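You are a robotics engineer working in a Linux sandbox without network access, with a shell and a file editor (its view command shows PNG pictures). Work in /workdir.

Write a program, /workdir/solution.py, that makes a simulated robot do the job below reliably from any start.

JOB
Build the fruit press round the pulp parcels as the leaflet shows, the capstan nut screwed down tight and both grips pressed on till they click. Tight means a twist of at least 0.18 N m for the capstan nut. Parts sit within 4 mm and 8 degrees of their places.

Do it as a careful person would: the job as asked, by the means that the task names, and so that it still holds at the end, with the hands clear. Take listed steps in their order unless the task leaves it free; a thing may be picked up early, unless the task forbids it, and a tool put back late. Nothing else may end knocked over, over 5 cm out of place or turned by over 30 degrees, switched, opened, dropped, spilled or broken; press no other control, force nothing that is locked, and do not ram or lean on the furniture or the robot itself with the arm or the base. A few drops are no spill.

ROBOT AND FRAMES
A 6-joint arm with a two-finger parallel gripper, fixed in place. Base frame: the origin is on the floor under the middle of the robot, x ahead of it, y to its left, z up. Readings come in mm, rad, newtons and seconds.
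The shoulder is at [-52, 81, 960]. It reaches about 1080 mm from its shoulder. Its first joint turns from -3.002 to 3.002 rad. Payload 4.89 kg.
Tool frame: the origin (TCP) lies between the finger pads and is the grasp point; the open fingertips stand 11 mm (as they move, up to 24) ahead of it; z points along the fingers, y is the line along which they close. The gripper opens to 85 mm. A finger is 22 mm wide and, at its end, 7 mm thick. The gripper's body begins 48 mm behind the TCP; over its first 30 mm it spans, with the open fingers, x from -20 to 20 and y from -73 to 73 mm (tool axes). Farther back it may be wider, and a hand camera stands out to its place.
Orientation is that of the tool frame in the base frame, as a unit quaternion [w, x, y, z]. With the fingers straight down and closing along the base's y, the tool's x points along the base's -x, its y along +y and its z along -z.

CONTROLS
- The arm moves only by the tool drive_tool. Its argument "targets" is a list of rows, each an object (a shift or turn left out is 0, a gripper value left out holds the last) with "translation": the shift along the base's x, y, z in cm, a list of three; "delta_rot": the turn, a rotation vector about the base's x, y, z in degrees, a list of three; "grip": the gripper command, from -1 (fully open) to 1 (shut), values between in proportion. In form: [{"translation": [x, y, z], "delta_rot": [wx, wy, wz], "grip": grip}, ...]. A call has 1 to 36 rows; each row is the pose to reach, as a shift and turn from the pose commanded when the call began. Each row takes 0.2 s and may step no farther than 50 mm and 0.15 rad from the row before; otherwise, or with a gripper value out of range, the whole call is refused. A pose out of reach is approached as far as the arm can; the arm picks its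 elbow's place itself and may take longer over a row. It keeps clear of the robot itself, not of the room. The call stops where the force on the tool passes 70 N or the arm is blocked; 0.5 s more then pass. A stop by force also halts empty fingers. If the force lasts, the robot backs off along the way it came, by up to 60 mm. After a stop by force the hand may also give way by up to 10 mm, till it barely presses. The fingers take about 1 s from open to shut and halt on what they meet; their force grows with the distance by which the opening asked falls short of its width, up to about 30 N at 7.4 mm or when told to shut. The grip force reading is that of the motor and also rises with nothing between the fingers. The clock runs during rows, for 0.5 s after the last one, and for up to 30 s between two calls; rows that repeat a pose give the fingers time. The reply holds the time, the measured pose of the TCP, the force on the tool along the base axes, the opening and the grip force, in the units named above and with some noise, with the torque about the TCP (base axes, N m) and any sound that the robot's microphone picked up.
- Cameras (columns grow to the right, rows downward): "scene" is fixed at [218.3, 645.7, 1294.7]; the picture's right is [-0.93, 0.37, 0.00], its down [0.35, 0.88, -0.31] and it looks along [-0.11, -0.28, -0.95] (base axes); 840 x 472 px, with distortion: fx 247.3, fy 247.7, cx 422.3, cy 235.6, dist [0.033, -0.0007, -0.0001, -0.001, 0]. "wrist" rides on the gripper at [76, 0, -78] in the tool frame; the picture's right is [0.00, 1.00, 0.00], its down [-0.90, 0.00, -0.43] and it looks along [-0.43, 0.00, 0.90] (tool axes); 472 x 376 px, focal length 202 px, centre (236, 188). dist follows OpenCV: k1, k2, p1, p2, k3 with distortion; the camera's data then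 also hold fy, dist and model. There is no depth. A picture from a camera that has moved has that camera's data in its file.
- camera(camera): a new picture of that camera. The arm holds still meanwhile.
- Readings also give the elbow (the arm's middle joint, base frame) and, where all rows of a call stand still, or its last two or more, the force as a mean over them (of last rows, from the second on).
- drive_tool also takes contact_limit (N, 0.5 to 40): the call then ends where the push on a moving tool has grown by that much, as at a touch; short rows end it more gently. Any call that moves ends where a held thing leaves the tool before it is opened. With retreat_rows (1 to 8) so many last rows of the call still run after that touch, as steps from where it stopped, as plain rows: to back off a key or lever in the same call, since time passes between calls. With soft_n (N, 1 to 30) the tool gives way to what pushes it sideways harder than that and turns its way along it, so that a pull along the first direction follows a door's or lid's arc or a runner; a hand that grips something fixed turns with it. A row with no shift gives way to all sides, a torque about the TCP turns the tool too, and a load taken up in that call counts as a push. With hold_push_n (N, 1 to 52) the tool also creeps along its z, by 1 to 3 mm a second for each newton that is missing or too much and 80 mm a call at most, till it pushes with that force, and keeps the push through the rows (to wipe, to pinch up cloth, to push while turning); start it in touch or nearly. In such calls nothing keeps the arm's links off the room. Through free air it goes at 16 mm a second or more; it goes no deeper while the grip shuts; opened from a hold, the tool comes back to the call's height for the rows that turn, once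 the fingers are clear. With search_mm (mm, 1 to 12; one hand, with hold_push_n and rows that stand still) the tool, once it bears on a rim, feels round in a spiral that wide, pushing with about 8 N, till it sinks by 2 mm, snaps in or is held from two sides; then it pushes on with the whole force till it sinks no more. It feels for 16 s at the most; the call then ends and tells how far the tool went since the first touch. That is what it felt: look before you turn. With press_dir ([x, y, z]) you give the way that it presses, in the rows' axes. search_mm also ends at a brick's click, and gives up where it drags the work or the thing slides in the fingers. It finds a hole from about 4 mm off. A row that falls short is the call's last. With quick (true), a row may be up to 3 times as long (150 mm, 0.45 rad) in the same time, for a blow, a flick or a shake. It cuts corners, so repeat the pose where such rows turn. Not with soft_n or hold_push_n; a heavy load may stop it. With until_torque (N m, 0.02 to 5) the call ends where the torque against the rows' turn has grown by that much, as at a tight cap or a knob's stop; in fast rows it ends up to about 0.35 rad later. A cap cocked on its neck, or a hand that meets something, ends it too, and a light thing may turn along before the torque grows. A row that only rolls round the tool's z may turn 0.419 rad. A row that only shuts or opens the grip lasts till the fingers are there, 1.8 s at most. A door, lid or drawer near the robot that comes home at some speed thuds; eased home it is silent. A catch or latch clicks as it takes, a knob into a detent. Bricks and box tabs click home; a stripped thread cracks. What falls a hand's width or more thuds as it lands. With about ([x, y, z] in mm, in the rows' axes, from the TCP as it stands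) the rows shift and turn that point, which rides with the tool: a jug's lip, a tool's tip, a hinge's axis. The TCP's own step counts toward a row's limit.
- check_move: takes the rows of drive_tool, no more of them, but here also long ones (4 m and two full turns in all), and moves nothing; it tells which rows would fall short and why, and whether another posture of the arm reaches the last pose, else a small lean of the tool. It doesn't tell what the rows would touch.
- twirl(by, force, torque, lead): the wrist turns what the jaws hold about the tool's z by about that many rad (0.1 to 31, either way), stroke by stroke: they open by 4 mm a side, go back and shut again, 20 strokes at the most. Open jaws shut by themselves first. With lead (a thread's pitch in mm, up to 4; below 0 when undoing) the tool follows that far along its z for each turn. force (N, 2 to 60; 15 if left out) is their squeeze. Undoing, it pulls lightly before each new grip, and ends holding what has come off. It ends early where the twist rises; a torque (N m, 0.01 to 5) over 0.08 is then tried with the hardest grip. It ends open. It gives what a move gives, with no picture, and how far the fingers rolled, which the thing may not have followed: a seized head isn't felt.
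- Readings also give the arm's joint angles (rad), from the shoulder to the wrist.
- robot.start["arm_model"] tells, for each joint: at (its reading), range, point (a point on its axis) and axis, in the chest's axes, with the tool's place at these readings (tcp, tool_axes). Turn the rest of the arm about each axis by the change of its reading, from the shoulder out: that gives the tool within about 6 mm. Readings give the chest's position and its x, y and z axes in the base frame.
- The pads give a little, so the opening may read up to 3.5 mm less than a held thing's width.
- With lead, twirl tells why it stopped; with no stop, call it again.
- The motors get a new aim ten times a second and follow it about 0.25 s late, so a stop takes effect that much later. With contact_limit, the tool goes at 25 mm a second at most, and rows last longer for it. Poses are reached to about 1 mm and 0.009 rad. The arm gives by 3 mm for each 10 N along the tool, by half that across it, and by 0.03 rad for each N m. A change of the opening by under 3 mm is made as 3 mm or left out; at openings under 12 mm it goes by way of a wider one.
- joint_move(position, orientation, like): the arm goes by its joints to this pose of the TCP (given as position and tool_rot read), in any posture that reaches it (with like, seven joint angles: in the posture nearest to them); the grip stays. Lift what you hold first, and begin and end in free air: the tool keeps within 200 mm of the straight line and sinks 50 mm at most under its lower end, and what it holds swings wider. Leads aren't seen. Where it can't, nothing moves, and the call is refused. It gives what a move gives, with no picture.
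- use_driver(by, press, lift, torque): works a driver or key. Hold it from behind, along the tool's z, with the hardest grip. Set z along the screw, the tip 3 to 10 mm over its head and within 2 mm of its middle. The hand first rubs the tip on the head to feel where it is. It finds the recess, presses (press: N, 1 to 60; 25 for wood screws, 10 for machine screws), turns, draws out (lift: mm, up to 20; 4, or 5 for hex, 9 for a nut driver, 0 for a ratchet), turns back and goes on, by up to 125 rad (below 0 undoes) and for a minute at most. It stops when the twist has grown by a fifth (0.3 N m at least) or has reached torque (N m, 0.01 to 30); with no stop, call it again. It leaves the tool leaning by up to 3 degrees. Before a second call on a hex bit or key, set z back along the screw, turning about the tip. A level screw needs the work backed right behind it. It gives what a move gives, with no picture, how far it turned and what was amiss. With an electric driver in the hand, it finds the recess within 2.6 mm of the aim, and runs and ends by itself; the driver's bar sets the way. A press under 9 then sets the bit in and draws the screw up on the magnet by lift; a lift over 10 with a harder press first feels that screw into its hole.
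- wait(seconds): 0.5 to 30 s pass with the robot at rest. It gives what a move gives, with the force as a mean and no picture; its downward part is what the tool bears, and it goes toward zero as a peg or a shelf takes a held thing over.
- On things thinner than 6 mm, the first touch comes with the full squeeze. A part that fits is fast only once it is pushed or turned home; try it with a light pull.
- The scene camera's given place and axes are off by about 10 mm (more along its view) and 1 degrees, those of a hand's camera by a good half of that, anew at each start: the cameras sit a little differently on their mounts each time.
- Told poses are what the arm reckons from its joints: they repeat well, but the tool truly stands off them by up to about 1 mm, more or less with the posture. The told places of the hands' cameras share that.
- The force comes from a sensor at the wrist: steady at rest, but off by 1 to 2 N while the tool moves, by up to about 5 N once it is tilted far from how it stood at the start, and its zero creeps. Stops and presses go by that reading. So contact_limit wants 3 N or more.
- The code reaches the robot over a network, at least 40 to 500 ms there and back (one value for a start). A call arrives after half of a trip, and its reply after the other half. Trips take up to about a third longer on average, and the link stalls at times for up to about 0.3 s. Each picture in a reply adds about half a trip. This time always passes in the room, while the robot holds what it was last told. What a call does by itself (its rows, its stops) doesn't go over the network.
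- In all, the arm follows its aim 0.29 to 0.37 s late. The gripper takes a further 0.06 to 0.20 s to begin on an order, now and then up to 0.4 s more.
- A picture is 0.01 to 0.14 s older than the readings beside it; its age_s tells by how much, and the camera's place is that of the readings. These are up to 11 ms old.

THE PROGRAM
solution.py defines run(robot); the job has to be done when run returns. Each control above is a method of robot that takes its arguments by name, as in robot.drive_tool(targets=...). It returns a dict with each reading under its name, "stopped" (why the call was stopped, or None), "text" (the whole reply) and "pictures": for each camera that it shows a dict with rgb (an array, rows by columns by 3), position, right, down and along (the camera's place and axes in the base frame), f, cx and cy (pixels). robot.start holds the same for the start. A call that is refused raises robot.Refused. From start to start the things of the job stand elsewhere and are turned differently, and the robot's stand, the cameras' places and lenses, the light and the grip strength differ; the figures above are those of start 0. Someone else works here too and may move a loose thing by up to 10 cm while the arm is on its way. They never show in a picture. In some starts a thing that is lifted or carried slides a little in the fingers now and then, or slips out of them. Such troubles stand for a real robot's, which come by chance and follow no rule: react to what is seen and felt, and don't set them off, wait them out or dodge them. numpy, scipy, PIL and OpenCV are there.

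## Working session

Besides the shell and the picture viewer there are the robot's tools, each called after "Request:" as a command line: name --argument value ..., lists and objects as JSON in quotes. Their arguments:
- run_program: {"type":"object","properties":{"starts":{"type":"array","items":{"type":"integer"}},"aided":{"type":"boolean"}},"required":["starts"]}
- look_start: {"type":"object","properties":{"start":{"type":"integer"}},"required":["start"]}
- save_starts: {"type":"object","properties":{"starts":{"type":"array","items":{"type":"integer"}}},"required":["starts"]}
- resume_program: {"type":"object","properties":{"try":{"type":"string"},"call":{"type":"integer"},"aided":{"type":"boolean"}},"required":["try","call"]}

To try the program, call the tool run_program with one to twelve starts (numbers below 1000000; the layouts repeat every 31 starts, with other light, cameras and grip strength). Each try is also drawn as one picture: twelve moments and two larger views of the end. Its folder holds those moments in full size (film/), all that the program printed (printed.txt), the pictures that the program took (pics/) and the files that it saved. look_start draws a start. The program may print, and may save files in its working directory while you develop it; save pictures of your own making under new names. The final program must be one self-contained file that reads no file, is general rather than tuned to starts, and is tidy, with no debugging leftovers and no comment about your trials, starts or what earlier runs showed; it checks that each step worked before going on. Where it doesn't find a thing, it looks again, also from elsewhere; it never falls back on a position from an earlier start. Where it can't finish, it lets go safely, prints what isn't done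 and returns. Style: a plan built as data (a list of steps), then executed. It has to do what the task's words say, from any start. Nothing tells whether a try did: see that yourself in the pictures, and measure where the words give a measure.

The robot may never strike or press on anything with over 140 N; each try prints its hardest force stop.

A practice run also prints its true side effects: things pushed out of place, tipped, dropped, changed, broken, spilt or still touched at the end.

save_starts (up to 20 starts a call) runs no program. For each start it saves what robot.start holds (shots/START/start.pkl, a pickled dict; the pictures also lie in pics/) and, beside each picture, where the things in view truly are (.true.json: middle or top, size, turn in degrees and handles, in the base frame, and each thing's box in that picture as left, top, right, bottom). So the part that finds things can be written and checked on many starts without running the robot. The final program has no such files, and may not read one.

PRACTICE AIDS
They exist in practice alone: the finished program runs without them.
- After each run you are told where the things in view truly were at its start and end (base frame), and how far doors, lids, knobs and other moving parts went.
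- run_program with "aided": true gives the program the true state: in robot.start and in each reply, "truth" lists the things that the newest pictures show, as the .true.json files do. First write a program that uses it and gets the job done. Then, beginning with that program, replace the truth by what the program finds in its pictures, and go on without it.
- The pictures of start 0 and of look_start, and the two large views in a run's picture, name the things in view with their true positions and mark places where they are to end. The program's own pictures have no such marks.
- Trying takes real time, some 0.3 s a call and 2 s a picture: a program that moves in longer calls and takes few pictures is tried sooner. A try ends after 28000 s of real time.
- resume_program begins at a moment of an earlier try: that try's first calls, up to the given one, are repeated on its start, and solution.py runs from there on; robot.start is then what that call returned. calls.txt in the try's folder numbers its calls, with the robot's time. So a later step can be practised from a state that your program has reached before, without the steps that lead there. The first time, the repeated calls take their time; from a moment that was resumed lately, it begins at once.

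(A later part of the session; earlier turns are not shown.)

```bash
cd /workdir && cat src/f_plan.py
```

```text
# ---------------------------------------------------------------- grasps and free room

def along(*offsets):
    return [(shift(x=x), 0.04 * abs(x)) for x in offsets]


STAVES = {k: shift(y=-40) @ turn(z=STAVE * k * DEG) @ shift(y=64.3) for k in range(-3, 4)}
# Where a part is held: its width there, the lowest and highest level for the pads, and the places with their costs.
HOLDS = {
    "disc": (24.8, 9.0, 36.0, along(0)),
    "parcel": (41.0, 30.0, 58.0, along(0, 12, -12, 24, -24, 27, -27)),
    "half": (10.0, 66.0, 85.0, [(STAVES[k], 1.5 * k * k) for k in range(-2, 3)]),
    "staple": (34.6, 35.5, 50.0, [(turn(z=np.pi / 2), 0.0)]),
    "board": (16.2, 14.0, 30.0, along(0, 12, -12, 17, -17, 24, -24)),
    "block": (24.0, 9.0, 24.0, along(0, 12, -12, 25, -25, 30, -30)),
    "plate": (31.8, 7.7, 18.0, along(0)),
    "nut": (29.4, 12.7, 28.0, along(0)),
    "grip": (23.4, 3.0, 18.0, [(inverse(LYING["grip"]) @ shift(y=-8) @ turn(z=np.pi / 2), 0.0)]),
}
# Where a part that has fallen can be pinched: a point between the pads, the closing direction and the width.
PINCHES = {
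    "disc": [((0, 0, 22), LEFT, 24.8), ((48, 0, 1.75), UP, 3.5)],
    "parcel": [((x, -1, z), LEFT, 41.0) for x in (0, 22, -22) for z in (16, 42)]
    + [((x, y, 29), UP, 58.0) for x, y in ((0, 7), (0, -8), (28, -6), (-28, -6))],
    "half": [(stave[:3, 3] + z * UP, stave[:3, 1], 10.0) for stave in STAVES.values() for z in (10, 42, 75)],
    "staple": [((0, 0, 42), AHEAD, 34.6), ((0, 0, 42), LEFT, 7.2)],
    "board": [((x, 0, 22), LEFT, 16.2) for x in (0, 32, -32)] + [((x, 0, 5.7), LEFT, 56.0) for x in (10, -10)]
    + [((x, y, 5.7), UP, 11.5) for x, y in ((0, 21), (25, -20), (-25, -20), (46, -20), (-46, -20))] + [((0, 0, 17.5), UP, 35.0)],
    "block": [((x, 0, 12), closing, 23.7) for x in (0, 20, -20, 35, -35) for closing in (LEFT, UP)],
    "plate": [((0, 0, 12.5), LEFT, 31.8), ((33, 0, 3), UP, 5.9), ((24, 0, 3), LEFT, 80.0)],
    "nut": [((0, 0, 18), LEFT, 29.4), ((0, 0, 14), UP, 28.0)] + [((x, 0, 5), LEFT, 21.6) for x in (PIN_X, -PIN_X)]
    + [((x, 0, 5), closing, width) for x in (31, -31) for closing, width in ((LEFT, 13.8), (UP, ARM_TOP))],
    "grip": [((0, 0, 29), LEFT, 23.4), ((0, 0, 20.6), UP, 41.3)],
}
TILTS = (0, 14, -14, 28, -28, 38, -38, 46, -46, 55, -55)
PICK_PLAY, RELEASE_PLAY = 15.0, 8.0
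# The room that each solid of the hand would like to have, and the least that the pads get on the table and on the press.
ELBOW_ROOM, AMPLE, SNUG = np.array(10 * [12.0] + 5 * [15.0]), 2.0, 0.5
LIFTS = (0, 12, 28, 50, 80, 120)
LEVELS = (22, 45, 75, 105, 145, 185, 230, 290)
STRAIGHT_UP = np.zeros(3)
SLIGHT_LEAN, SLANTS = 20 * DEG, (10, -10, 20, -20, 30, -30)
SLIDE, SWINGS = 55.0, np.array([25, -25, 45, -45, 70, -70]) * DEG

# A way to handle a part: the hand takes it at source @ grasp, coming from the offset back, and brings it to the target.
Move = namedtuple("Move", "cost thing grasp width source target back", defaults=(np.inf,) + (None,) * 5 + (STRAIGHT_UP,))
# A stroke of the shut fingers along the poses of the way, which leaves a part at about the target.
Push = namedtuple("Push", "cost thing way target")


def cheapest(moves):
    return min(moves, key=lambda move: move.cost, default=Move())


def opened(width, play=PICK_PLAY):
    return min(85.0, width + play)


@lru_cache(maxsize=None)
def pad_corners(opening):
    return np.vstack(hand_solids(opening)[:2])


def tip_at(opening):
    return pad_corners(opening)[:, 2].max()


def lowest(tool, opening):
    """The height of the fingertips."""
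    return apply(tool, pad_corners(opening))[:, 2].min()


@lru_cache(maxsize=None)
def grasps_of(kind):
    """The usual ways to hold a part, each as a cost, a tool pose in the part's frame and a width."""
    width, low, top, places = HOLDS[kind]
    tip, grasps = tip_at(width), []
    for tilt in TILTS:
        pose = hand_pose((0, 0, 0), 0.0, tilt * DEG)
        pad = apply(pose, [(x, 0, tip - z) for x in range(-11, 12, 2) for z in range(0, 39, 2)])
        lift = (low + 5 if kind == "half" and abs(tilt) > 30 else low) - pad[:, 2].min()
        touching = pad[pad[:, 2] + lift <= top, 0]
        pose = shift(-(touching.min() + touching.max()) / 2, 0, lift) @ pose
        sides = (0,) if kind in SYMMETRY and kind not in LYING else (0, np.pi)
        grasps += [(cost + abs(tilt) / 25 + 0.3 * (tilt < 0), place @ turn(z=side) @ pose, width)
                   for place, cost in places for side in sides]
    return grasps


def pinches_of(thing, table, slants=(0,)):
    """The ways to pinch a part just as it lies, in the same form; the closing direction may slant by some degrees."""
    grasps, skin = [], apply(thing.pose, thing.shape.skin)
    for pose, (point, closing, width), slant in itertools.product(alike(thing.kind, thing.pose)[::2], PINCHES[thing.kind], slants):
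        cost = 0.03 * norm(point - thing.shape.centre_of_mass) + 3 * (width < 8) + abs(slant) / 6
        point, closing, tip = apply(pose, point), pose[:3, :3] @ closing, tip_at(width)
        if slant and abs(closing[2]) > 0.5:
            continue
        closing = apply(turn(*slant * DEG * unit(np.cross(closing, UP))), closing)
        corners = np.vstack([hand_bulk(round(opening)).corners for opening in (width, opened(width))])
        upward = (UP - closing * closing[2]) / max(0.05, 1 - closing[2] ** 2)
        for side, angle, deep in itertools.product((1, -1), np.arange(0, 360, 15) * DEG, (9, 16)):
            tool = shift(*point) @ inverse(levelling(side * closing)) @ turn(x=np.pi / 2) @ turn(y=angle) @ shift(z=deep - tip)
            tool = shift(*upward * max(0, table + 2.3 - apply(tool, corners)[:, 2].min())) @ tool
            x, _, z = apply(inverse(tool), point)
            inset = min(11 - abs(x), tip - z)
            if tool[2, 2] < -0.25 and inset > -1 and awkwardness(tool) < np.inf:
                x, y, z = apply(inverse(tool), skin).T
                between = y[(np.abs(x) < 11) & (z < tip) & (z > tip - 38) & (np.abs(y) < width / 2 + 15)]
                low, high = (between.min(), between.max()) if slant and len(between) else (-width / 2, width / 2)
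                grasps.append((cost + max(0, 10 - inset) / 4, inverse(thing.pose) @ tool @ shift(y=(low + high) / 2), high - low))
    return [entry for entry in grasps if entry[2] <= 80]


class Bulk:
    """Convex solids in one frame, packed for quick distance checks."""

    def __init__(self, solids):
        faces = [faces_of(solid) for solid in solids]
        self.starts = np.cumsum([0] + [len(some) for some in faces[:-1]])
        self.faces, self.corners = np.vstack(faces), np.vstack(solids)

    def distances(self, points):
        return np.maximum.reduceat(points @ self.faces[:, :3].T + self.faces[:, 3], self.starts, 1).min(0)


@lru_cache(maxsize=None)
def hand_bulk(opening):
    return Bulk(hand_solids(opening))


@lru_cache(maxsize=None)
def part_bulk(kind):
    return Bulk(SHAPES[kind].solids)


def awkwardness(tool):
    """A cost for the arm's posture at this tool pose, infinite where it can't work there."""
    posture = Posture(tool)
    if not posture.possible or abs(posture.roll) > ROLL_LIMIT - 0.15 or tool[2, 2] > 0.01:
        return np.inf
    slack = min(posture.slack, Posture(raised(tool, 45)).slack)
    if slack < 6:
        return np.inf
    out, aside, _ = turn(z=-bearing(tool[:3, 3]))[:3, :3] @ tool[:3, 2]
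    return max(0, 30 - slack) / 15 + 4 * max(0, tool[2, 2] + 0.5) + 3 * max(0, -out) + abs(aside) + abs(posture.roll) / 8


def way_out(pose, back):
    """Poses on the way back by this offset and then up."""
    sideways = [shift(*share * back) @ pose for share in (0, 0.2, 0.45, 0.7) if back.any()]
    return sideways + [raised(shift(*back) @ pose, lift) for lift in LIFTS]


def withdrawal(tool):
    """The offset by which the hand draws back after letting go: level, where a finger lies under the part."""
    slant = abs(tool[2, 1])
    return STRAIGHT_UP if slant < 0.12 else -45 * unit(tool[:3, 2] * (1, 1, slant < 0.6))


class Room:
    """The free room above the table, over the area that the parts are spread on."""

    def __init__(self, table, area, footprint, things):
        self.table, self.area, self.footprint, self.things = table, area, footprint, things
        self.clouds = [apply(thing.pose, thing.shape.skin) for thing in things]
        self.lows, self.highs = (np.array([pick(cloud, 0) for cloud in self.clouds]) for pick in (np.min, np.max))
        self.coarse = np.vstack([cloud[::9] for cloud in self.clouds])

    def only(self, things):
        return Room(self.table, self.area, self.footprint, things)

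    def along_with(self, thing):
        return self.only(self.things + [thing])

    def gaps(self, pose, bulk):
        """How far each of the bulk's solids stays from the things."""
        corners = apply(pose, bulk.corners)
        low, high = corners.min(0) - 16, corners.max(0) + 16
        close = [self.clouds[i] for i in np.flatnonzero(((self.highs > low) & (self.lows < high)).all(1))]
        points = np.vstack(close + [high])
        points = apply(inverse(pose), points[((points >= low) & (points <= high)).all(1)])
        within = ((points > bulk.corners.min(0) - 16) & (points < bulk.corners.max(0) + 16)).all(1)
        return bulk.distances(np.vstack([points[within], (0, 0, 1000)]))

    def arm_is_clear(self, tool, overhang=215.0):
        """Whether the arm's links miss the things and the table and stay about over the area."""
        for start, end, radius in Posture(tool).links:
            share = np.clip((self.coarse - start) @ (end - start) / ((end - start) @ (end - start)), 0, 1)
            if (min(norm(self.coarse - start - share[:, None] * (end - start)).min(),
                    start[2] - self.table - 8, end[2] - self.table - 8) < radius + 8
                    or depth_outside([self.area], start[None, :2])[0] > overhang):
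                return False
        return True

    def crowding(self, tool, opening, least=AMPLE, back=STRAIGHT_UP):
        """A cost for how near the hand comes to things at this pose and on its way out, infinite where it is too near."""
        bulk, drawn = hand_bulk(round(opening)), shift(*back) @ tool
        heights = apply(tool, bulk.corners)[:, 2] - self.table
        if (heights.min() < least or heights[bulk.corners[:, 2] < -45].min() < 8 or not self.arm_is_clear(tool)
                or (back.any() and not (Posture(drawn).possible and self.arm_is_clear(drawn)))):
            return np.inf
        gaps = np.inf
        for pose in way_out(tool, back):
            gaps = np.minimum(gaps, self.gaps(pose, bulk))
            if gaps[:2].min() < least or gaps[2:].min() < least + 2:
                return np.inf
        return (np.maximum(0, ELBOW_ROOM - gaps) ** 2).sum() / 36 + 3 * np.maximum(0, 2 - gaps).sum()

    def easiest(self, poses, grasp, opening, bound=np.inf):
        """The cost and the part's pose among these at which the grasp is the easiest, the fingers closing level."""
        ranked = [(awkwardness(pose @ grasp), pose) for pose in poses if abs((pose @ grasp)[2, 1]) < 0.12]
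        best = (bound, None)
        for cost, pose in sorted(ranked, key=lambda entry: entry[0]):
            if cost < best[0]:
                cost += self.crowding(pose @ grasp, opening, SNUG if pose[2, 3] > self.table + FLOOR - 5 else AMPLE)
                best = (cost, pose) if cost < best[0] else best
        return best if best[1] is not None else (np.inf, None)

    def route(self, start, goal, bulk, loaded):
        """Poses on a clear way from start to goal; a load stays as low as it can."""
        poses = [start] + path(start, goal, 30)
        bottoms = [apply(pose, bulk.corners)[:, 2].min() - self.table for pose in poses]
        needs = []
        for index, (pose, bottom) in enumerate(zip(poses, bottoms)):
            least = max(bottom, 105) if not loaded else 0 if 0 < index < len(poses) - 1 else bottom
            for level in np.unique(np.maximum(LEVELS, least)):
                lifted = within_reach(raised(pose, level - bottom))
                if self.gaps(lifted, bulk).min() > 14 and self.arm_is_clear(raised(lifted, -6), np.inf):
                    break
            needs.append(level)
        levels = [min(max(needs[:index + 2]), max(needs[max(0, index - 1):])) for index in range(len(poses))]
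        return [within_reach(raised(pose, level - bottom)) for pose, level, bottom in zip(poses, levels, bottoms)] + [goal]

    def open_points(self, tree):
        """Points on the table within the footprint, the roomiest and handiest first."""
        points = np.array([polar(angle, radius, 0)[:2] for radius in range(500, 860, 15)
                           for angle in np.arange(-np.pi, np.pi, 15 / radius)])
        points, taken = points[depth_outside([self.footprint], points) < 0], []
        rooms = np.minimum(tree.query(points)[0], 35 - depth_outside([self.footprint], points))
        for point in points[np.argsort(np.maximum(0, norm(points - SHOULDER[:2]) - 720) / 6 - rooms)]:
            if len(taken) < 14 and all(norm(point - other) > 40 for other in taken):
                taken.append(point)
        return taken

    @cached_property
    def clearings(self):
        """Open points, each with the room round it."""
        tree = cKDTree(self.coarse[:, :2])
        return [(point, tree.query(point)[0]) for point in self.open_points(tree)]

    def free_spots(self, kind, shunned=np.zeros((0, 2))):
        """Poses for a part on the free table top, the roomiest first."""
        tree, poses = cKDTree(np.vstack([self.coarse[:, :2], shunned])), []
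        for point, yaw in itertools.product(self.open_points(tree), np.arange(0, 360, 20) * DEG):
            pose = shift(*point, self.table) @ turn(z=yaw) @ lying(kind)
            outline = apply(pose, SHAPES[kind].points)[:, :2]
            room = tree.query(outline)[0].min()
            if room > 14 and depth_outside([self.footprint], outline).max() < 0:
                poses.append((room, pose))
        return [pose for _, pose in sorted(poses, key=lambda entry: -entry[0])]


# ---------------------------------------------------------------- ways to move a part

def best_transfer(room, thing, targets, grasps):
    """The easiest way to move a part to one of the target poses with a single grasp."""
    best = Move()
    for cost, grasp, width in sorted(grasps, key=lambda entry: entry[0]):
        taking, source = room.easiest(alike(thing.kind, thing.pose), grasp, opened(width), best.cost - cost)
        if source is not None:
            leaving, target = room.easiest(targets or [source], grasp, opened(width, RELEASE_PLAY), best.cost - cost - taking)
            if target is not None:
                best = Move(cost + taking + leaving, thing, grasp, width, source, target)
    return best


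def best_detour(room, thing, grasps, spots, targets=(), onward=()):
    """The easiest way to move a part to one of the spots, from where it can go on to one of the targets, if any."""
    grasps = [entry for entry in grasps if best_transfer(room, thing, None, [entry]).thing]
    onward = [entry for entry in onward if room.easiest(targets, entry[1], opened(entry[2], RELEASE_PLAY))[1] is not None]
    moves = []
    for spot in spots if grasps and (onward or not targets) else ():
        there = best_transfer(room, thing, alike(thing.kind, spot), grasps)
        rest = best_transfer(room, Thing(thing.kind, spot), targets, onward).cost if there.thing and targets else 0
        if there.cost + rest < np.inf:
            moves.append(there._replace(cost=there.cost + rest + gap(spot, thing.pose) / 150))
        if len(moves) == 10:
            break
    return cheapest(moves)


@lru_cache(maxsize=None)
def tipping(kind):
    """Directions in a part that may point up when it is let go, with how far it then leans at rest, and costs."""
    ups = np.vstack([rests_of(kind), directions(1500)])
    rests = SHAPES[kind].settle(ups)
    leans = np.min([np.abs(np.arccos(np.clip(rests @ flip[2, :3], -1, 1)) - np.arccos(lying(kind)[2, 2]))
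                    for flip in [np.eye(4)] + FLIPS.get(kind, [])], 0)
    margins = np.arccos(np.where(leans > leans[:, None] + 0.5, ups @ ups.T, -1).max(1).clip(-1, 1))
    costs = 9 * leans + 3 * norm(ups - rests) + 12 * np.maximum(0, 0.5 - margins)
    return ups[margins > 0.14], leans[margins > 0.14], costs[margins > 0.14]


def best_attitude(kind, grasp, width):
    """How to hold a part over the table so that it drops nearest to upright: a cost, its lean at rest and its pose."""
    ups, leans, costs = tipping(kind)
    hand = hand_bulk(round(opened(width, RELEASE_PLAY))).corners
    floors = (apply(grasp, hand) @ ups.T - np.where(hand[:, 2:] < -45, 9, 3.5)).min(0)
    bottoms = (SHAPES[kind].hull @ ups.T).min(0)
    drops, closing, pointing = np.maximum(0, bottoms - floors), ups @ grasp[:3, 1], ups @ grasp[:3, 2]
    costs = costs + drops * (0.2 + 0.5 * np.abs(closing)) + 2 * np.abs(closing) + 4 * np.maximum(0, pointing + 0.6)
    costs[(pointing > -0.3) | (drops > 30)] = np.inf
    best = costs.argmin()
    x, y, _ = apply(levelling(ups[best]), SHAPES[kind].middle)
    return costs[best], leans[best], shift(-x, -y, -min(bottoms[best], floors[best])) @ levelling(ups[best])


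def best_release(room, thing, grasp, width):
    """A cost and the pose in which to let a part go; one that can't be stood up better is turned round instead."""
    cost, lean, attitude = best_attitude(thing.kind, grasp, width)
    ranked = []
    for (point, free), yaw in itertools.product(room.clearings[:10], np.arange(0, 360, 20) * DEG):
        pose = shift(*point, room.table) @ turn(z=yaw) @ attitude
        turned = heading(pose @ inverse(thing.pose)) - bearing(point) + bearing(thing.middle)
        ranked.append((awkwardness(pose @ grasp) + max(0, thing.shape.radius + 30 - free) / 8 + gap(pose, thing.pose) / 250
                       + max(0, distance_out(point) - 720) / 80
                       + (lean > max(0.5, thing.lean - 0.5)) * 2 * (1 + np.cos(turned)), pose))
    for effort, pose in sorted(ranked, key=lambda entry: entry[0]) if cost < np.inf else ():
        if effort < np.inf and room.gaps(pose, part_bulk(thing.kind)).min() > 8:
            effort += room.crowding(pose @ grasp, opened(width, RELEASE_PLAY), back=withdrawal(pose @ grasp))
            if effort < np.inf:
                return cost + effort, pose
    return np.inf, None


def best_pinch(room, thing, pinches, targets=()):
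    """The easiest way to get a fallen part to one of the targets, or else to stand it up on the table."""
    crowded, ranked, moves = room.along_with(thing), [], []
    for cost, grasp, width in pinches:
        cost += awkwardness(thing.pose @ grasp)
        leaving = min(awkwardness(pose @ grasp) for pose in targets) if targets else best_attitude(thing.kind, grasp, width)[0]
        ranked.append((cost + leaving, cost, grasp, width))
    for _, cost, grasp, width in sorted((entry for entry in ranked if entry[0] < np.inf), key=lambda entry: entry[0]):
        tool = thing.pose @ grasp
        for back in (STRAIGHT_UP, -45 * tool[:3, 2], 4 * UP - 90 * unit(tool[:3, 2] * (1, 1, 0))):
            taking = crowded.crowding(tool, opened(width), 1.5, back)
            if taking < np.inf and all(room.gaps(pose, part_bulk(thing.kind)).min() > -4 for pose in way_out(thing.pose, back)):
                leaving, target = (room.easiest(targets, grasp, opened(width, RELEASE_PLAY)) if targets
                                   else best_release(room, thing, grasp, width))
                if target is not None:
                    moves.append(Move(cost + taking + leaving, thing, grasp, width, thing.pose, target, back))
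                break
        if len(moves) == 8:
            break
    return cheapest(moves)


def pad_gaps(thing, pose, tool):
    """How far the shut pads, and the rest of the hand, stay from a part at this pose."""
    gaps = hand_bulk(0).distances(apply(inverse(tool) @ pose, thing.shape.skin[::3]))
    return gaps[:2].min(), gaps[2:].min()


def easiest_stroke(room, thing, point, onward, changes):
    """The easiest way to push a part at this point and in this direction through these changes of its pose."""
    crowded, target, tools = room.along_with(thing), changes[-1] @ thing.pose, []
    for yaw, tilt, roll in itertools.product(range(-75, 76, 15), (0, 14, 24, 33, 41, 48, 55), (0, 90, -90)):
        tool = hand_pose(point, bearing(point) + yaw * DEG, tilt * DEG) @ turn(z=roll * DEG) @ shift(z=-tip_at(0))
        tool = raised(tool, room.table + 4 - lowest(tool, 0))
        tools.append((awkwardness(tool) + abs(roll) / 90, tool))
    for cost, tool in sorted((entry for entry in tools if entry[0] < np.inf), key=lambda entry: entry[0]):
        if tool[:3, 2] @ onward < -0.1 or not room.arm_is_clear(shift(*-25 * onward) @ tool):
            continue
        starts = (shift(*-offset * onward) @ tool for offset in range(10, 130, 3))
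        start = next((pose for pose in starts if min(pad_gaps(thing, thing.pose, pose)) > 6), None)
        if start is None:
            continue
        touch = apply(start, (0, 0, tip_at(0))) + 7 * onward
        way = [start] + [shift(*apply(change, touch) - touch + 7 * onward) @ start for change in changes]
        pads_first = all(np.diff(pad_gaps(thing, *pair))[0] > 1 for pair in ((thing.pose, start), (target, way[-1])))
        if pads_first and awkwardness(way[-1]) < np.inf:
            cost += sum(room.crowding(pose, 0) for pose in way[7::6])
            cost += crowded.crowding(start, 0) if cost < np.inf else 0
            if cost < np.inf:
                return Push(cost, thing, way, target)
    return Move()


def best_push(room, thing):
    """The easiest stroke that slides a part, or swings it round, to where it is easier to take."""
    middle, shares = thing.middle * (1, 1, 0), np.linspace(0, 1, 13)
    outline = apply(thing.pose, thing.shape.hull) * (1, 1, 0) - middle
    length = np.linalg.svd(outline, full_matrices=False)[2][0]
    strokes, pushes = [], []
    for lever in np.outer((0.65, -0.65), length * np.abs(outline @ length).max()):
        strokes.append((middle, unit(lever), [shift(*share * SLIDE * unit(lever)) for share in shares]))
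        strokes += [(middle + lever, np.sign(swing) * np.cross(UP, unit(lever)),
                     [about(middle - 0.6 * lever, turn(z=share * swing)) for share in shares]) for swing in SWINGS]
    for point, onward, changes in strokes:
        there = Thing(thing.kind, changes[-1] @ thing.pose)
        stroke = easiest_stroke(room, thing, point, onward, changes)
        if stroke.thing and depth_outside([room.footprint], there.middle[None, :2])[0] < 25:
            squeeze = max(0, 8 - min(room.gaps(change @ thing.pose, part_bulk(thing.kind)).min() for change in changes[4::4]))
            taking = (best_transfer(room, there, None, grasps_of(thing.kind)) if thing.lean < SLIGHT_LEAN
                      else best_pinch(room, there, pinches_of(there, room.table)))
            farther = (distance_out(there.middle) - distance_out(middle)) / 10
            pushes.append(stroke._replace(cost=stroke.cost + squeeze + min(25 + farther, taking.cost)))
    return cheapest(pushes)
```

```bash
cd /workdir && cat src/g_scene.py
```

```text
# ---------------------------------------------------------------- what the robot knows of the table

LOOSE_KINDS = ["disc", "rack", "plate", "nut"] + 2 * ["parcel", "half", "board", "block", "grip"]
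TABLE_GUESS = 740.0
# The middle of the pads in the tool frame, and the same with z along the camera's line of sight.
PADS = shift(z=14.0)
SIGHT = PADS @ turn(y=-40 * DEG)


class Scene:
    """The press, the loose parts and the obstacles, kept up to date from the wrist camera."""

    def __init__(self, arm):
        self.arm, self.finder = arm, Finder(TABLE_GUESS, np.zeros(2))
        self.press, self.loose, self.obstacles, self.lost = [], [], [], []
        self.held, self.hold = None, None
        self.area = self.footprint = None
        self.press_astray = False

    @property
    def axis(self):
        """The pan's pose, which is the frame of the whole press."""
        return self.press[0].pose

    def things(self, without=None):
        return [thing for thing in self.press + self.loose + self.obstacles if thing not in (without, self.held)]

    def room(self, without=None):
        return Room(self.finder.table, self.area, self.footprint, self.things(without))

    def bulk(self, opening):
        if self.held is None:
            return hand_bulk(round(opening))
        return Bulk(hand_solids(opening) + [apply(self.hold, self.held.shape.corners)])

    def go(self, goal, opening=None, high=False):
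        """Travels clear of everything to the goal."""
        bulk = self.bulk(max(self.arm.opening, opening or 0))
        way = self.room().route(self.arm.aim, goal, bulk, self.held is not None and not high)
        if opening is not None and opening > self.arm.opening + 3:
            self.arm.move(way.pop(0))
        self.arm.move(*way, opening=opening, step=45.0 if self.held is None else 32.0)

    def overlook(self, point, aside=0.0, near=250.0, steep=68):
        """Takes a picture of the point from above."""
        room, bulk = self.room(), self.bulk(85.0)
        for distance, elevation, yaw in itertools.product((near, near + 70, near + 150), (steep, 55, 45), (0, 30, -30, 70, -70)):
            pose = self.arm.aimed_at(point, bearing(point) + aside + yaw * DEG, elevation * DEG, distance)
            if Posture(pose).possible and room.gaps(pose, bulk).min() > 15 and room.arm_is_clear(pose):
                self.go(pose, None if self.held else 85.0)
                return self.arm.look()
        return self.overlook(point + (SHOULDER - point) * (0.06, 0.06, 0), aside, near, steep)

    # The press

    def over_press(self, point):
        return norm(point[:2] - self.axis[:2, 3]) < 100 and point[2] > self.axis[2, 3] + FLOOR - 5

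    def on_press(self, kind):
        return [thing for thing in self.press if thing.kind == kind]

    def add_to_press(self, thing, place):
        thing.place = place
        self.loose.remove(thing)
        self.press.append(thing)

    def frame(self, carrier):
        """The frame for the places on the parts of this kind, which follows them where they sit a little off."""
        return mean_pose([thing.pose @ inverse(thing.place) for thing in self.on_press(carrier)])

    def spot_pan(self):
        """Looks round until the pan shows; gives its rough pose."""
        ahead = bearing(self.arm.tool[:3, 3])
        for aside in np.array([0, -35, 35, -70, 70]) * DEG:
            self.arm.move(hand_pose(polar(ahead + aside, 520, 1150), ahead + aside, 10 * DEG), opening=85.0)
            view = self.arm.look()
            self.finder = Finder(TABLE_GUESS, table_tint(view))
            for spot in self.finder.likely_spots([view], "pan", polar(ahead + aside, 700, 0), 600, 2):
                if abs(wrap(bearing(spot) - ahead - aside)) < 40 * DEG:
                    self.arm.move(within_reach(self.arm.aimed_at(spot, bearing(spot), 72 * DEG, 370)))
                    view = self.arm.look()
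                    self.finder = Finder(TABLE_GUESS, table_tint(view))
                    for pan in self.finder.find([view], "pan", spot, 150, 1):
                        return pan.pose
        raise Trouble("the pan was not found")

    def measure_pan(self, rough):
        """Looks at the pan from all round, which also tells how the camera sits; gives the pictures."""
        centre, views = rough[:3, 3] + 86 * UP, []
        for yaw, elevation, distance in ((0, 45, 290), (-80, 62, 260), (-160, 75, 260), (0, 88, 260), (140, 72, 260), (70, 58, 260)):
            self.arm.move(within_reach(self.arm.aimed_at(centre, bearing(centre) + yaw * DEG, elevation * DEG, distance)))
            views.append(self.arm.look())

        def calibrate(kind, pose, error, reaches):
            def scene(x):
                return [(view, view.told @ error @ twist(x[:6]), SHAPES[kind], nudged(pose, *x[6:]), ()) for view in views]
            x, agreement, _ = fit_edges(scene, (6, 6, 6, 0.01, 0.01, 0.01, 10, 10, 4, 0.05), reaches)
            return nudged(pose, *x[6:]), error @ twist(x[:6]), agreement

        pose, error, _ = calibrate("bowl", rough, np.eye(4), (18, 15, 12, 10, 8, 6, 4, 3, 2))
        self.finder = Finder(pose[2, 3], np.median([table_tint(view) for view in views], 0))
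        spout = apply(pose, [prism(arc(radius, -90, 267, 120), 57) for radius in (106, 112, 118)])
        redness = self.finder.at_points(views, "pan", spout).mean(0)
        pose = pose @ turn(z=3 * DEG * sum(np.roll(redness, k) for k in range(-2, 3)).argmax())
        pose, self.arm.mount_error, agreement = calibrate("pan", pose, error, (6, 4, 3, 2, 1.5, 1.5))
        if agreement < 0.5:
            raise Setback("the pan could not be measured")
        self.finder.table, self.press = pose[2, 3], [Thing("pan", pose)]
        return views

    def refit_press(self, view, spread=(1.5, 1.5, 0.4, 0.015), reaches=(4, 2.5, 1.5)):
        """Corrects the poses of the press and of each part on it from a picture; tells whether it may still be there."""
        load = [(self.held.shape, view.tool @ self.hold)] if self.held else []

        def poses(x):
            change, own = nudged(self.axis, *x[:4]) @ inverse(self.axis), np.r_[0, 0, 0, x[4:]].reshape(-1, 3)
            return [nudged(change @ thing.pose, dx, dy, 0, yaw) for thing, (dx, dy, yaw) in zip(self.press, own)]

        def scene(x):
            placed = [(thing.shape, pose) for thing, pose in zip(self.press, poses(x))]
            return [(view, view.camera, *entry, [other for other in placed if other is not entry] + load) for entry in placed]

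        x, agreement, count = fit_edges(scene, spread + (0.5, 0.5, 0.015) * (len(self.press) - 1), reaches)
        if agreement > 0.3:
            for thing, pose in zip(self.press, poses(x)):
                thing.pose = pose
        return agreement > 0.22 or count < 100

    def follow_press(self):
        """Finds the press again after it has been moved."""
        for aside in np.array([0, 60, -60]) * DEG:
            view = self.overlook(self.axis[:3, 3] + FLOOR * UP, aside, 370)
            if self.refit_press(view):
                self.press_astray = False
                return
            for pan in self.finder.find([view], "pan", self.axis[:3, 3], 150, 1):
                turned = wrap(4 * (heading(pan.pose) - heading(self.axis))) / 4
                change = nudged(self.axis, *(pan.pose - self.axis)[:2, 3], 0, turned) @ inverse(self.axis)
                for thing in self.press:
                    thing.pose = change @ thing.pose
                self.refit_press(view, (6, 6, 0.4, 0.1), (10, 7, 4, 2.5, 1.5))
        raise Setback("the press was not found again")

    def refit_on_press(self, view, thing, starts=None, spread=(2.0, 2.0, 1.5, 0.04)):
        """Measures a part on the press; tells how well it fits the picture."""
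        others = screens(self.things(thing))
        pose, agreement, _ = max((refine([view], thing.kind, start, spread, (6, 4, 2.5, 1.5), others)
                                  for start in starts or [thing.pose]), key=lambda fit: fit[1])
        if agreement > 0.35:
            thing.pose = pose
        return agreement

    def refit_nut(self, view, nut):
        """Finds how the nut is turned and how high it stands on the spindle."""
        starts = [self.axis @ shift(z=nut.pose[2, 3] - self.axis[2, 3]) @ turn(z=yaw * DEG) for yaw in range(0, 180, 9)]
        return self.refit_on_press(view, nut, starts, (0.7, 0.7, 3.0, 0.15)) > 0.35

    # The loose parts

    def survey_views(self, rings):
        ahead, views = bearing(self.axis[:3, 3]), []
        for radius, tilt, angles in rings:
            for angle in ahead + np.array(angles) * DEG:
                pose = within_reach(hand_pose(polar(angle, radius, self.finder.table + 295), angle, tilt * DEG))
                self.go(pose, 85.0)
                views.append(self.arm.look())
        return views

    def take_stock(self, pan_views):
        """Finds the leaflet and all loose parts."""
        self.area = faces_of(arc(1200))
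        views = self.survey_views(((640, -8, (38, 19, 0, -19, -38)), (860, -2, (-38, -19, 0, 19, 38))))
        self.finder.find_top(views, self.axis[:3, 3])
        leaflet = self.finder.find_leaflet(views + pan_views, self.axis)
        self.obstacles = [leaflet] if leaflet else []
        found = self.pick_out(views, LOOSE_KINDS)
        if sum(thing.score > 0.8 for thing in found) < len(LOOSE_KINDS):
            views += self.survey_views(((750, 0, (48, 28, 9, -9, -28, -45)), (540, -14, (-35, 0, 35))))
            found = self.pick_out(views, LOOSE_KINDS)
        self.loose = [thing for thing in found if thing.kind != "rack"]
        for rack in [thing for thing in found if thing.kind == "rack"]:
            self.obstacles.append(Thing("holder", rack.pose))
            self.loose += [Thing("staple", rack.pose @ seat) for seat in RACK_SEATS]
        outlines = [apply(thing.pose, thing.shape.corners) for thing in found] + [apply(self.axis, ring(85, 0))]
        self.footprint = faces_of(np.vstack(outlines)[:, :2])
        self.area = faces_of(np.array([thing.middle for thing in found + self.press] + [SHOULDER])[:, :2])

    def pick_out(self, views, wanted, centre=None, span=700, without=None):
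        centre = self.axis[:3, 3] if centre is None else centre
        candidates = [thing for kind in sorted(set(wanted)) for thing in self.finder.find(views, kind, centre, span)]
        return choose(candidates, wanted, self.things(without))

    def recheck(self, view, thing):
        """Fits a loose part to a new picture; tells whether it may still be there."""
        others = screens(other for other in self.things(thing) if gap(other.pose, thing.pose) < 260)
        standing = thing.lean < 0.02
        spread = (5, 5, 0.5, 0.1) if standing else (2, 2, 0.5, 0.06, 0.03, 0.03)
        starts = [thing.pose] + [thing.pose @ change for change in LOOKALIKES.get(thing.kind, ()) if standing]
        pose, agreement, count = max((refine([view], thing.kind, start, spread, (8, 5, 3, 2, 1.5), others) for start in starts),
                                     key=lambda fit: fit[1])
        if agreement > 0.45:
            thing.pose = pose
        return agreement > (0.45 if standing else 0.3) or count < 20

    def watch_neighbours(self, view, thing):
        """Follows up the parts round this one that are plainly no longer where they were."""
        for other in self.loose:
            if other is not thing and other.kind != "staple" and gap(other.pose, thing.pose) < 230:
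                if self.finder.best_views([view], other.kind, other.middle) and self.finder.contrast(view, other.kind, other.pose) < 0.2:
                    for seen in self.pick_out([view], [other.kind], other.middle, 130, other):
                        other.pose = seen.pose if seen.score > 0.85 else other.pose

    def mislay(self, thing):
        """Notes that the part has to be found anew."""
        for things in (self.press, self.loose):
            if thing in things:
                things.remove(thing)
                self.lost.append(thing)

    def parts(self, kind):
        """The loose parts of a kind that may be taken next; any that are missing are looked for first."""
        if self.press_astray:
            self.follow_press()
        while self.lost:
            self.seek(self.lost[0].kind, [self.lost[0].middle])
            self.lost.pop(0)
        if not any(thing.kind == kind for thing in self.loose):
            self.seek(kind, [])
        things = [thing for thing in self.loose if thing.kind == kind]
        return [thing for thing in things if self.over_press(thing.middle)] or things

    def look_for(self, kind, point):
        """The likeliest such part round the point, from three pictures and, if they leave a doubt, three closer ones."""
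        point = np.array([*point[:2], self.finder.table + (100 if norm(point[:2] - self.axis[:2, 3]) < 100 else 20)])
        views = [self.overlook(point, aside * DEG, 290, steep) for aside, steep in ((0, 68), (75, 55), (-75, 55))]
        if gap(shift(*point), self.axis) < 200:
            self.refit_press(views[0])
        thing = self.finder.find_fallen(views, kind, point, 240, self.things())
        if thing.score > 0.3 and (thing.score < 0.9 or norm(thing.middle[:2] - point[:2]) > 110):
            views = [self.overlook(thing.middle, aside * DEG, 230, steep) for aside, steep in ((0, 80), (110, 58), (-110, 58))]
            closer = self.finder.find_fallen(views, kind, thing.middle, 70, self.things())
            thing = closer if closer.score > thing.score - 0.1 else thing
        return thing, views[0]

    def hiding_places(self, kind):
        """Places all over the table that show the part's colour, then the places that the pan hides."""
        views = self.survey_views(((640, -8, (38, 13, -13, -38)), (860, -2, (-38, -13, 13, 38))))
        for view in views:
            self.finder.blank_out(view, kind, self.things())
        spots = self.finder.likely_spots(views, kind, self.axis[:3, 3], 700, 12, (6, 20, 45))
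        yield from spots[depth_outside([self.footprint], spots[:, :2]) < 150][:4]
        yield from apply(self.axis, prism(np.vstack([(0, 0), arc(120, 0, 270, 4)]), 0))

    def seek(self, kind, points):
        """Looks for a part round these points, then all over the table, whichever way it lies."""
        finds = []
        for point in itertools.chain(points, self.hiding_places(kind)):
            finds.append(self.look_for(kind, point))
            thing, view = max(finds, key=lambda find: find[0].score)
            if thing.score > max(0.6, 0.84 - 0.04 * len(finds)):
                self.loose.append(thing)
                self.watch_neighbours(view, thing)
                return
        raise Trouble(f"a {kind} was not found")

    # The part in the hand

    def refit_held(self, view):
        """Measures how the part sits in the fingers; tells whether it is there."""
        swivel = 0.08 if self.held.shape.radius < 35 else 0.03

        def fit(hold, reaches, depth=3.0, pitch=0.1):
            def moved(x):
                return SIGHT @ twist(x) @ inverse(SIGHT) @ hold
            x, agreement, _ = fit_edges(lambda x: [(view, view.camera, self.held.shape, view.tool @ moved(x), ())],
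                                        (3, 0.6, depth, swivel, pitch, swivel), reaches)
            return agreement, moved(x), x

        agreement, hold, x = fit(self.hold, (7, 5, 3, 2, 1.5))
        if agreement < 0.55:
            down = -view.tool[2, :3]
            changes = [shift(*drop * down) @ turn(y=pitch * DEG) for drop in (0, 7) for pitch in (0, 9, -9, 20, -20, 33, -33)]
            changes += [turn(*yaw * DEG * down) for yaw in (10, -10, 20, -20)]
            changes += [turn(*slant * DEG * unit(np.cross(LEFT, down))) for slant in SLANTS]
            changes += [turn(y=pitch * DEG) for pitch in (47, -47, 62, -62, 78, -78)]
            fits = [fit(PADS @ change @ inverse(PADS) @ self.hold, (14, 10, 7, 5, 3, 2, 1.5)) for change in changes]
            agreement, hold, _ = max([(agreement, hold, x)] + fits, key=lambda entry: entry[0])
        elif (np.abs(x[[0, 2, 4]]) < (1.5, 2.5, 0.05)).all():
            # It has not slid, so the grasp tells its distance and pitch better than the picture does.
            _, hold, _ = fit(self.hold, (4, 3, 2, 1.5), 0.35, 0.008)
        if agreement > 0.4:
            self.hold = hold
        return agreement > 0.4
```

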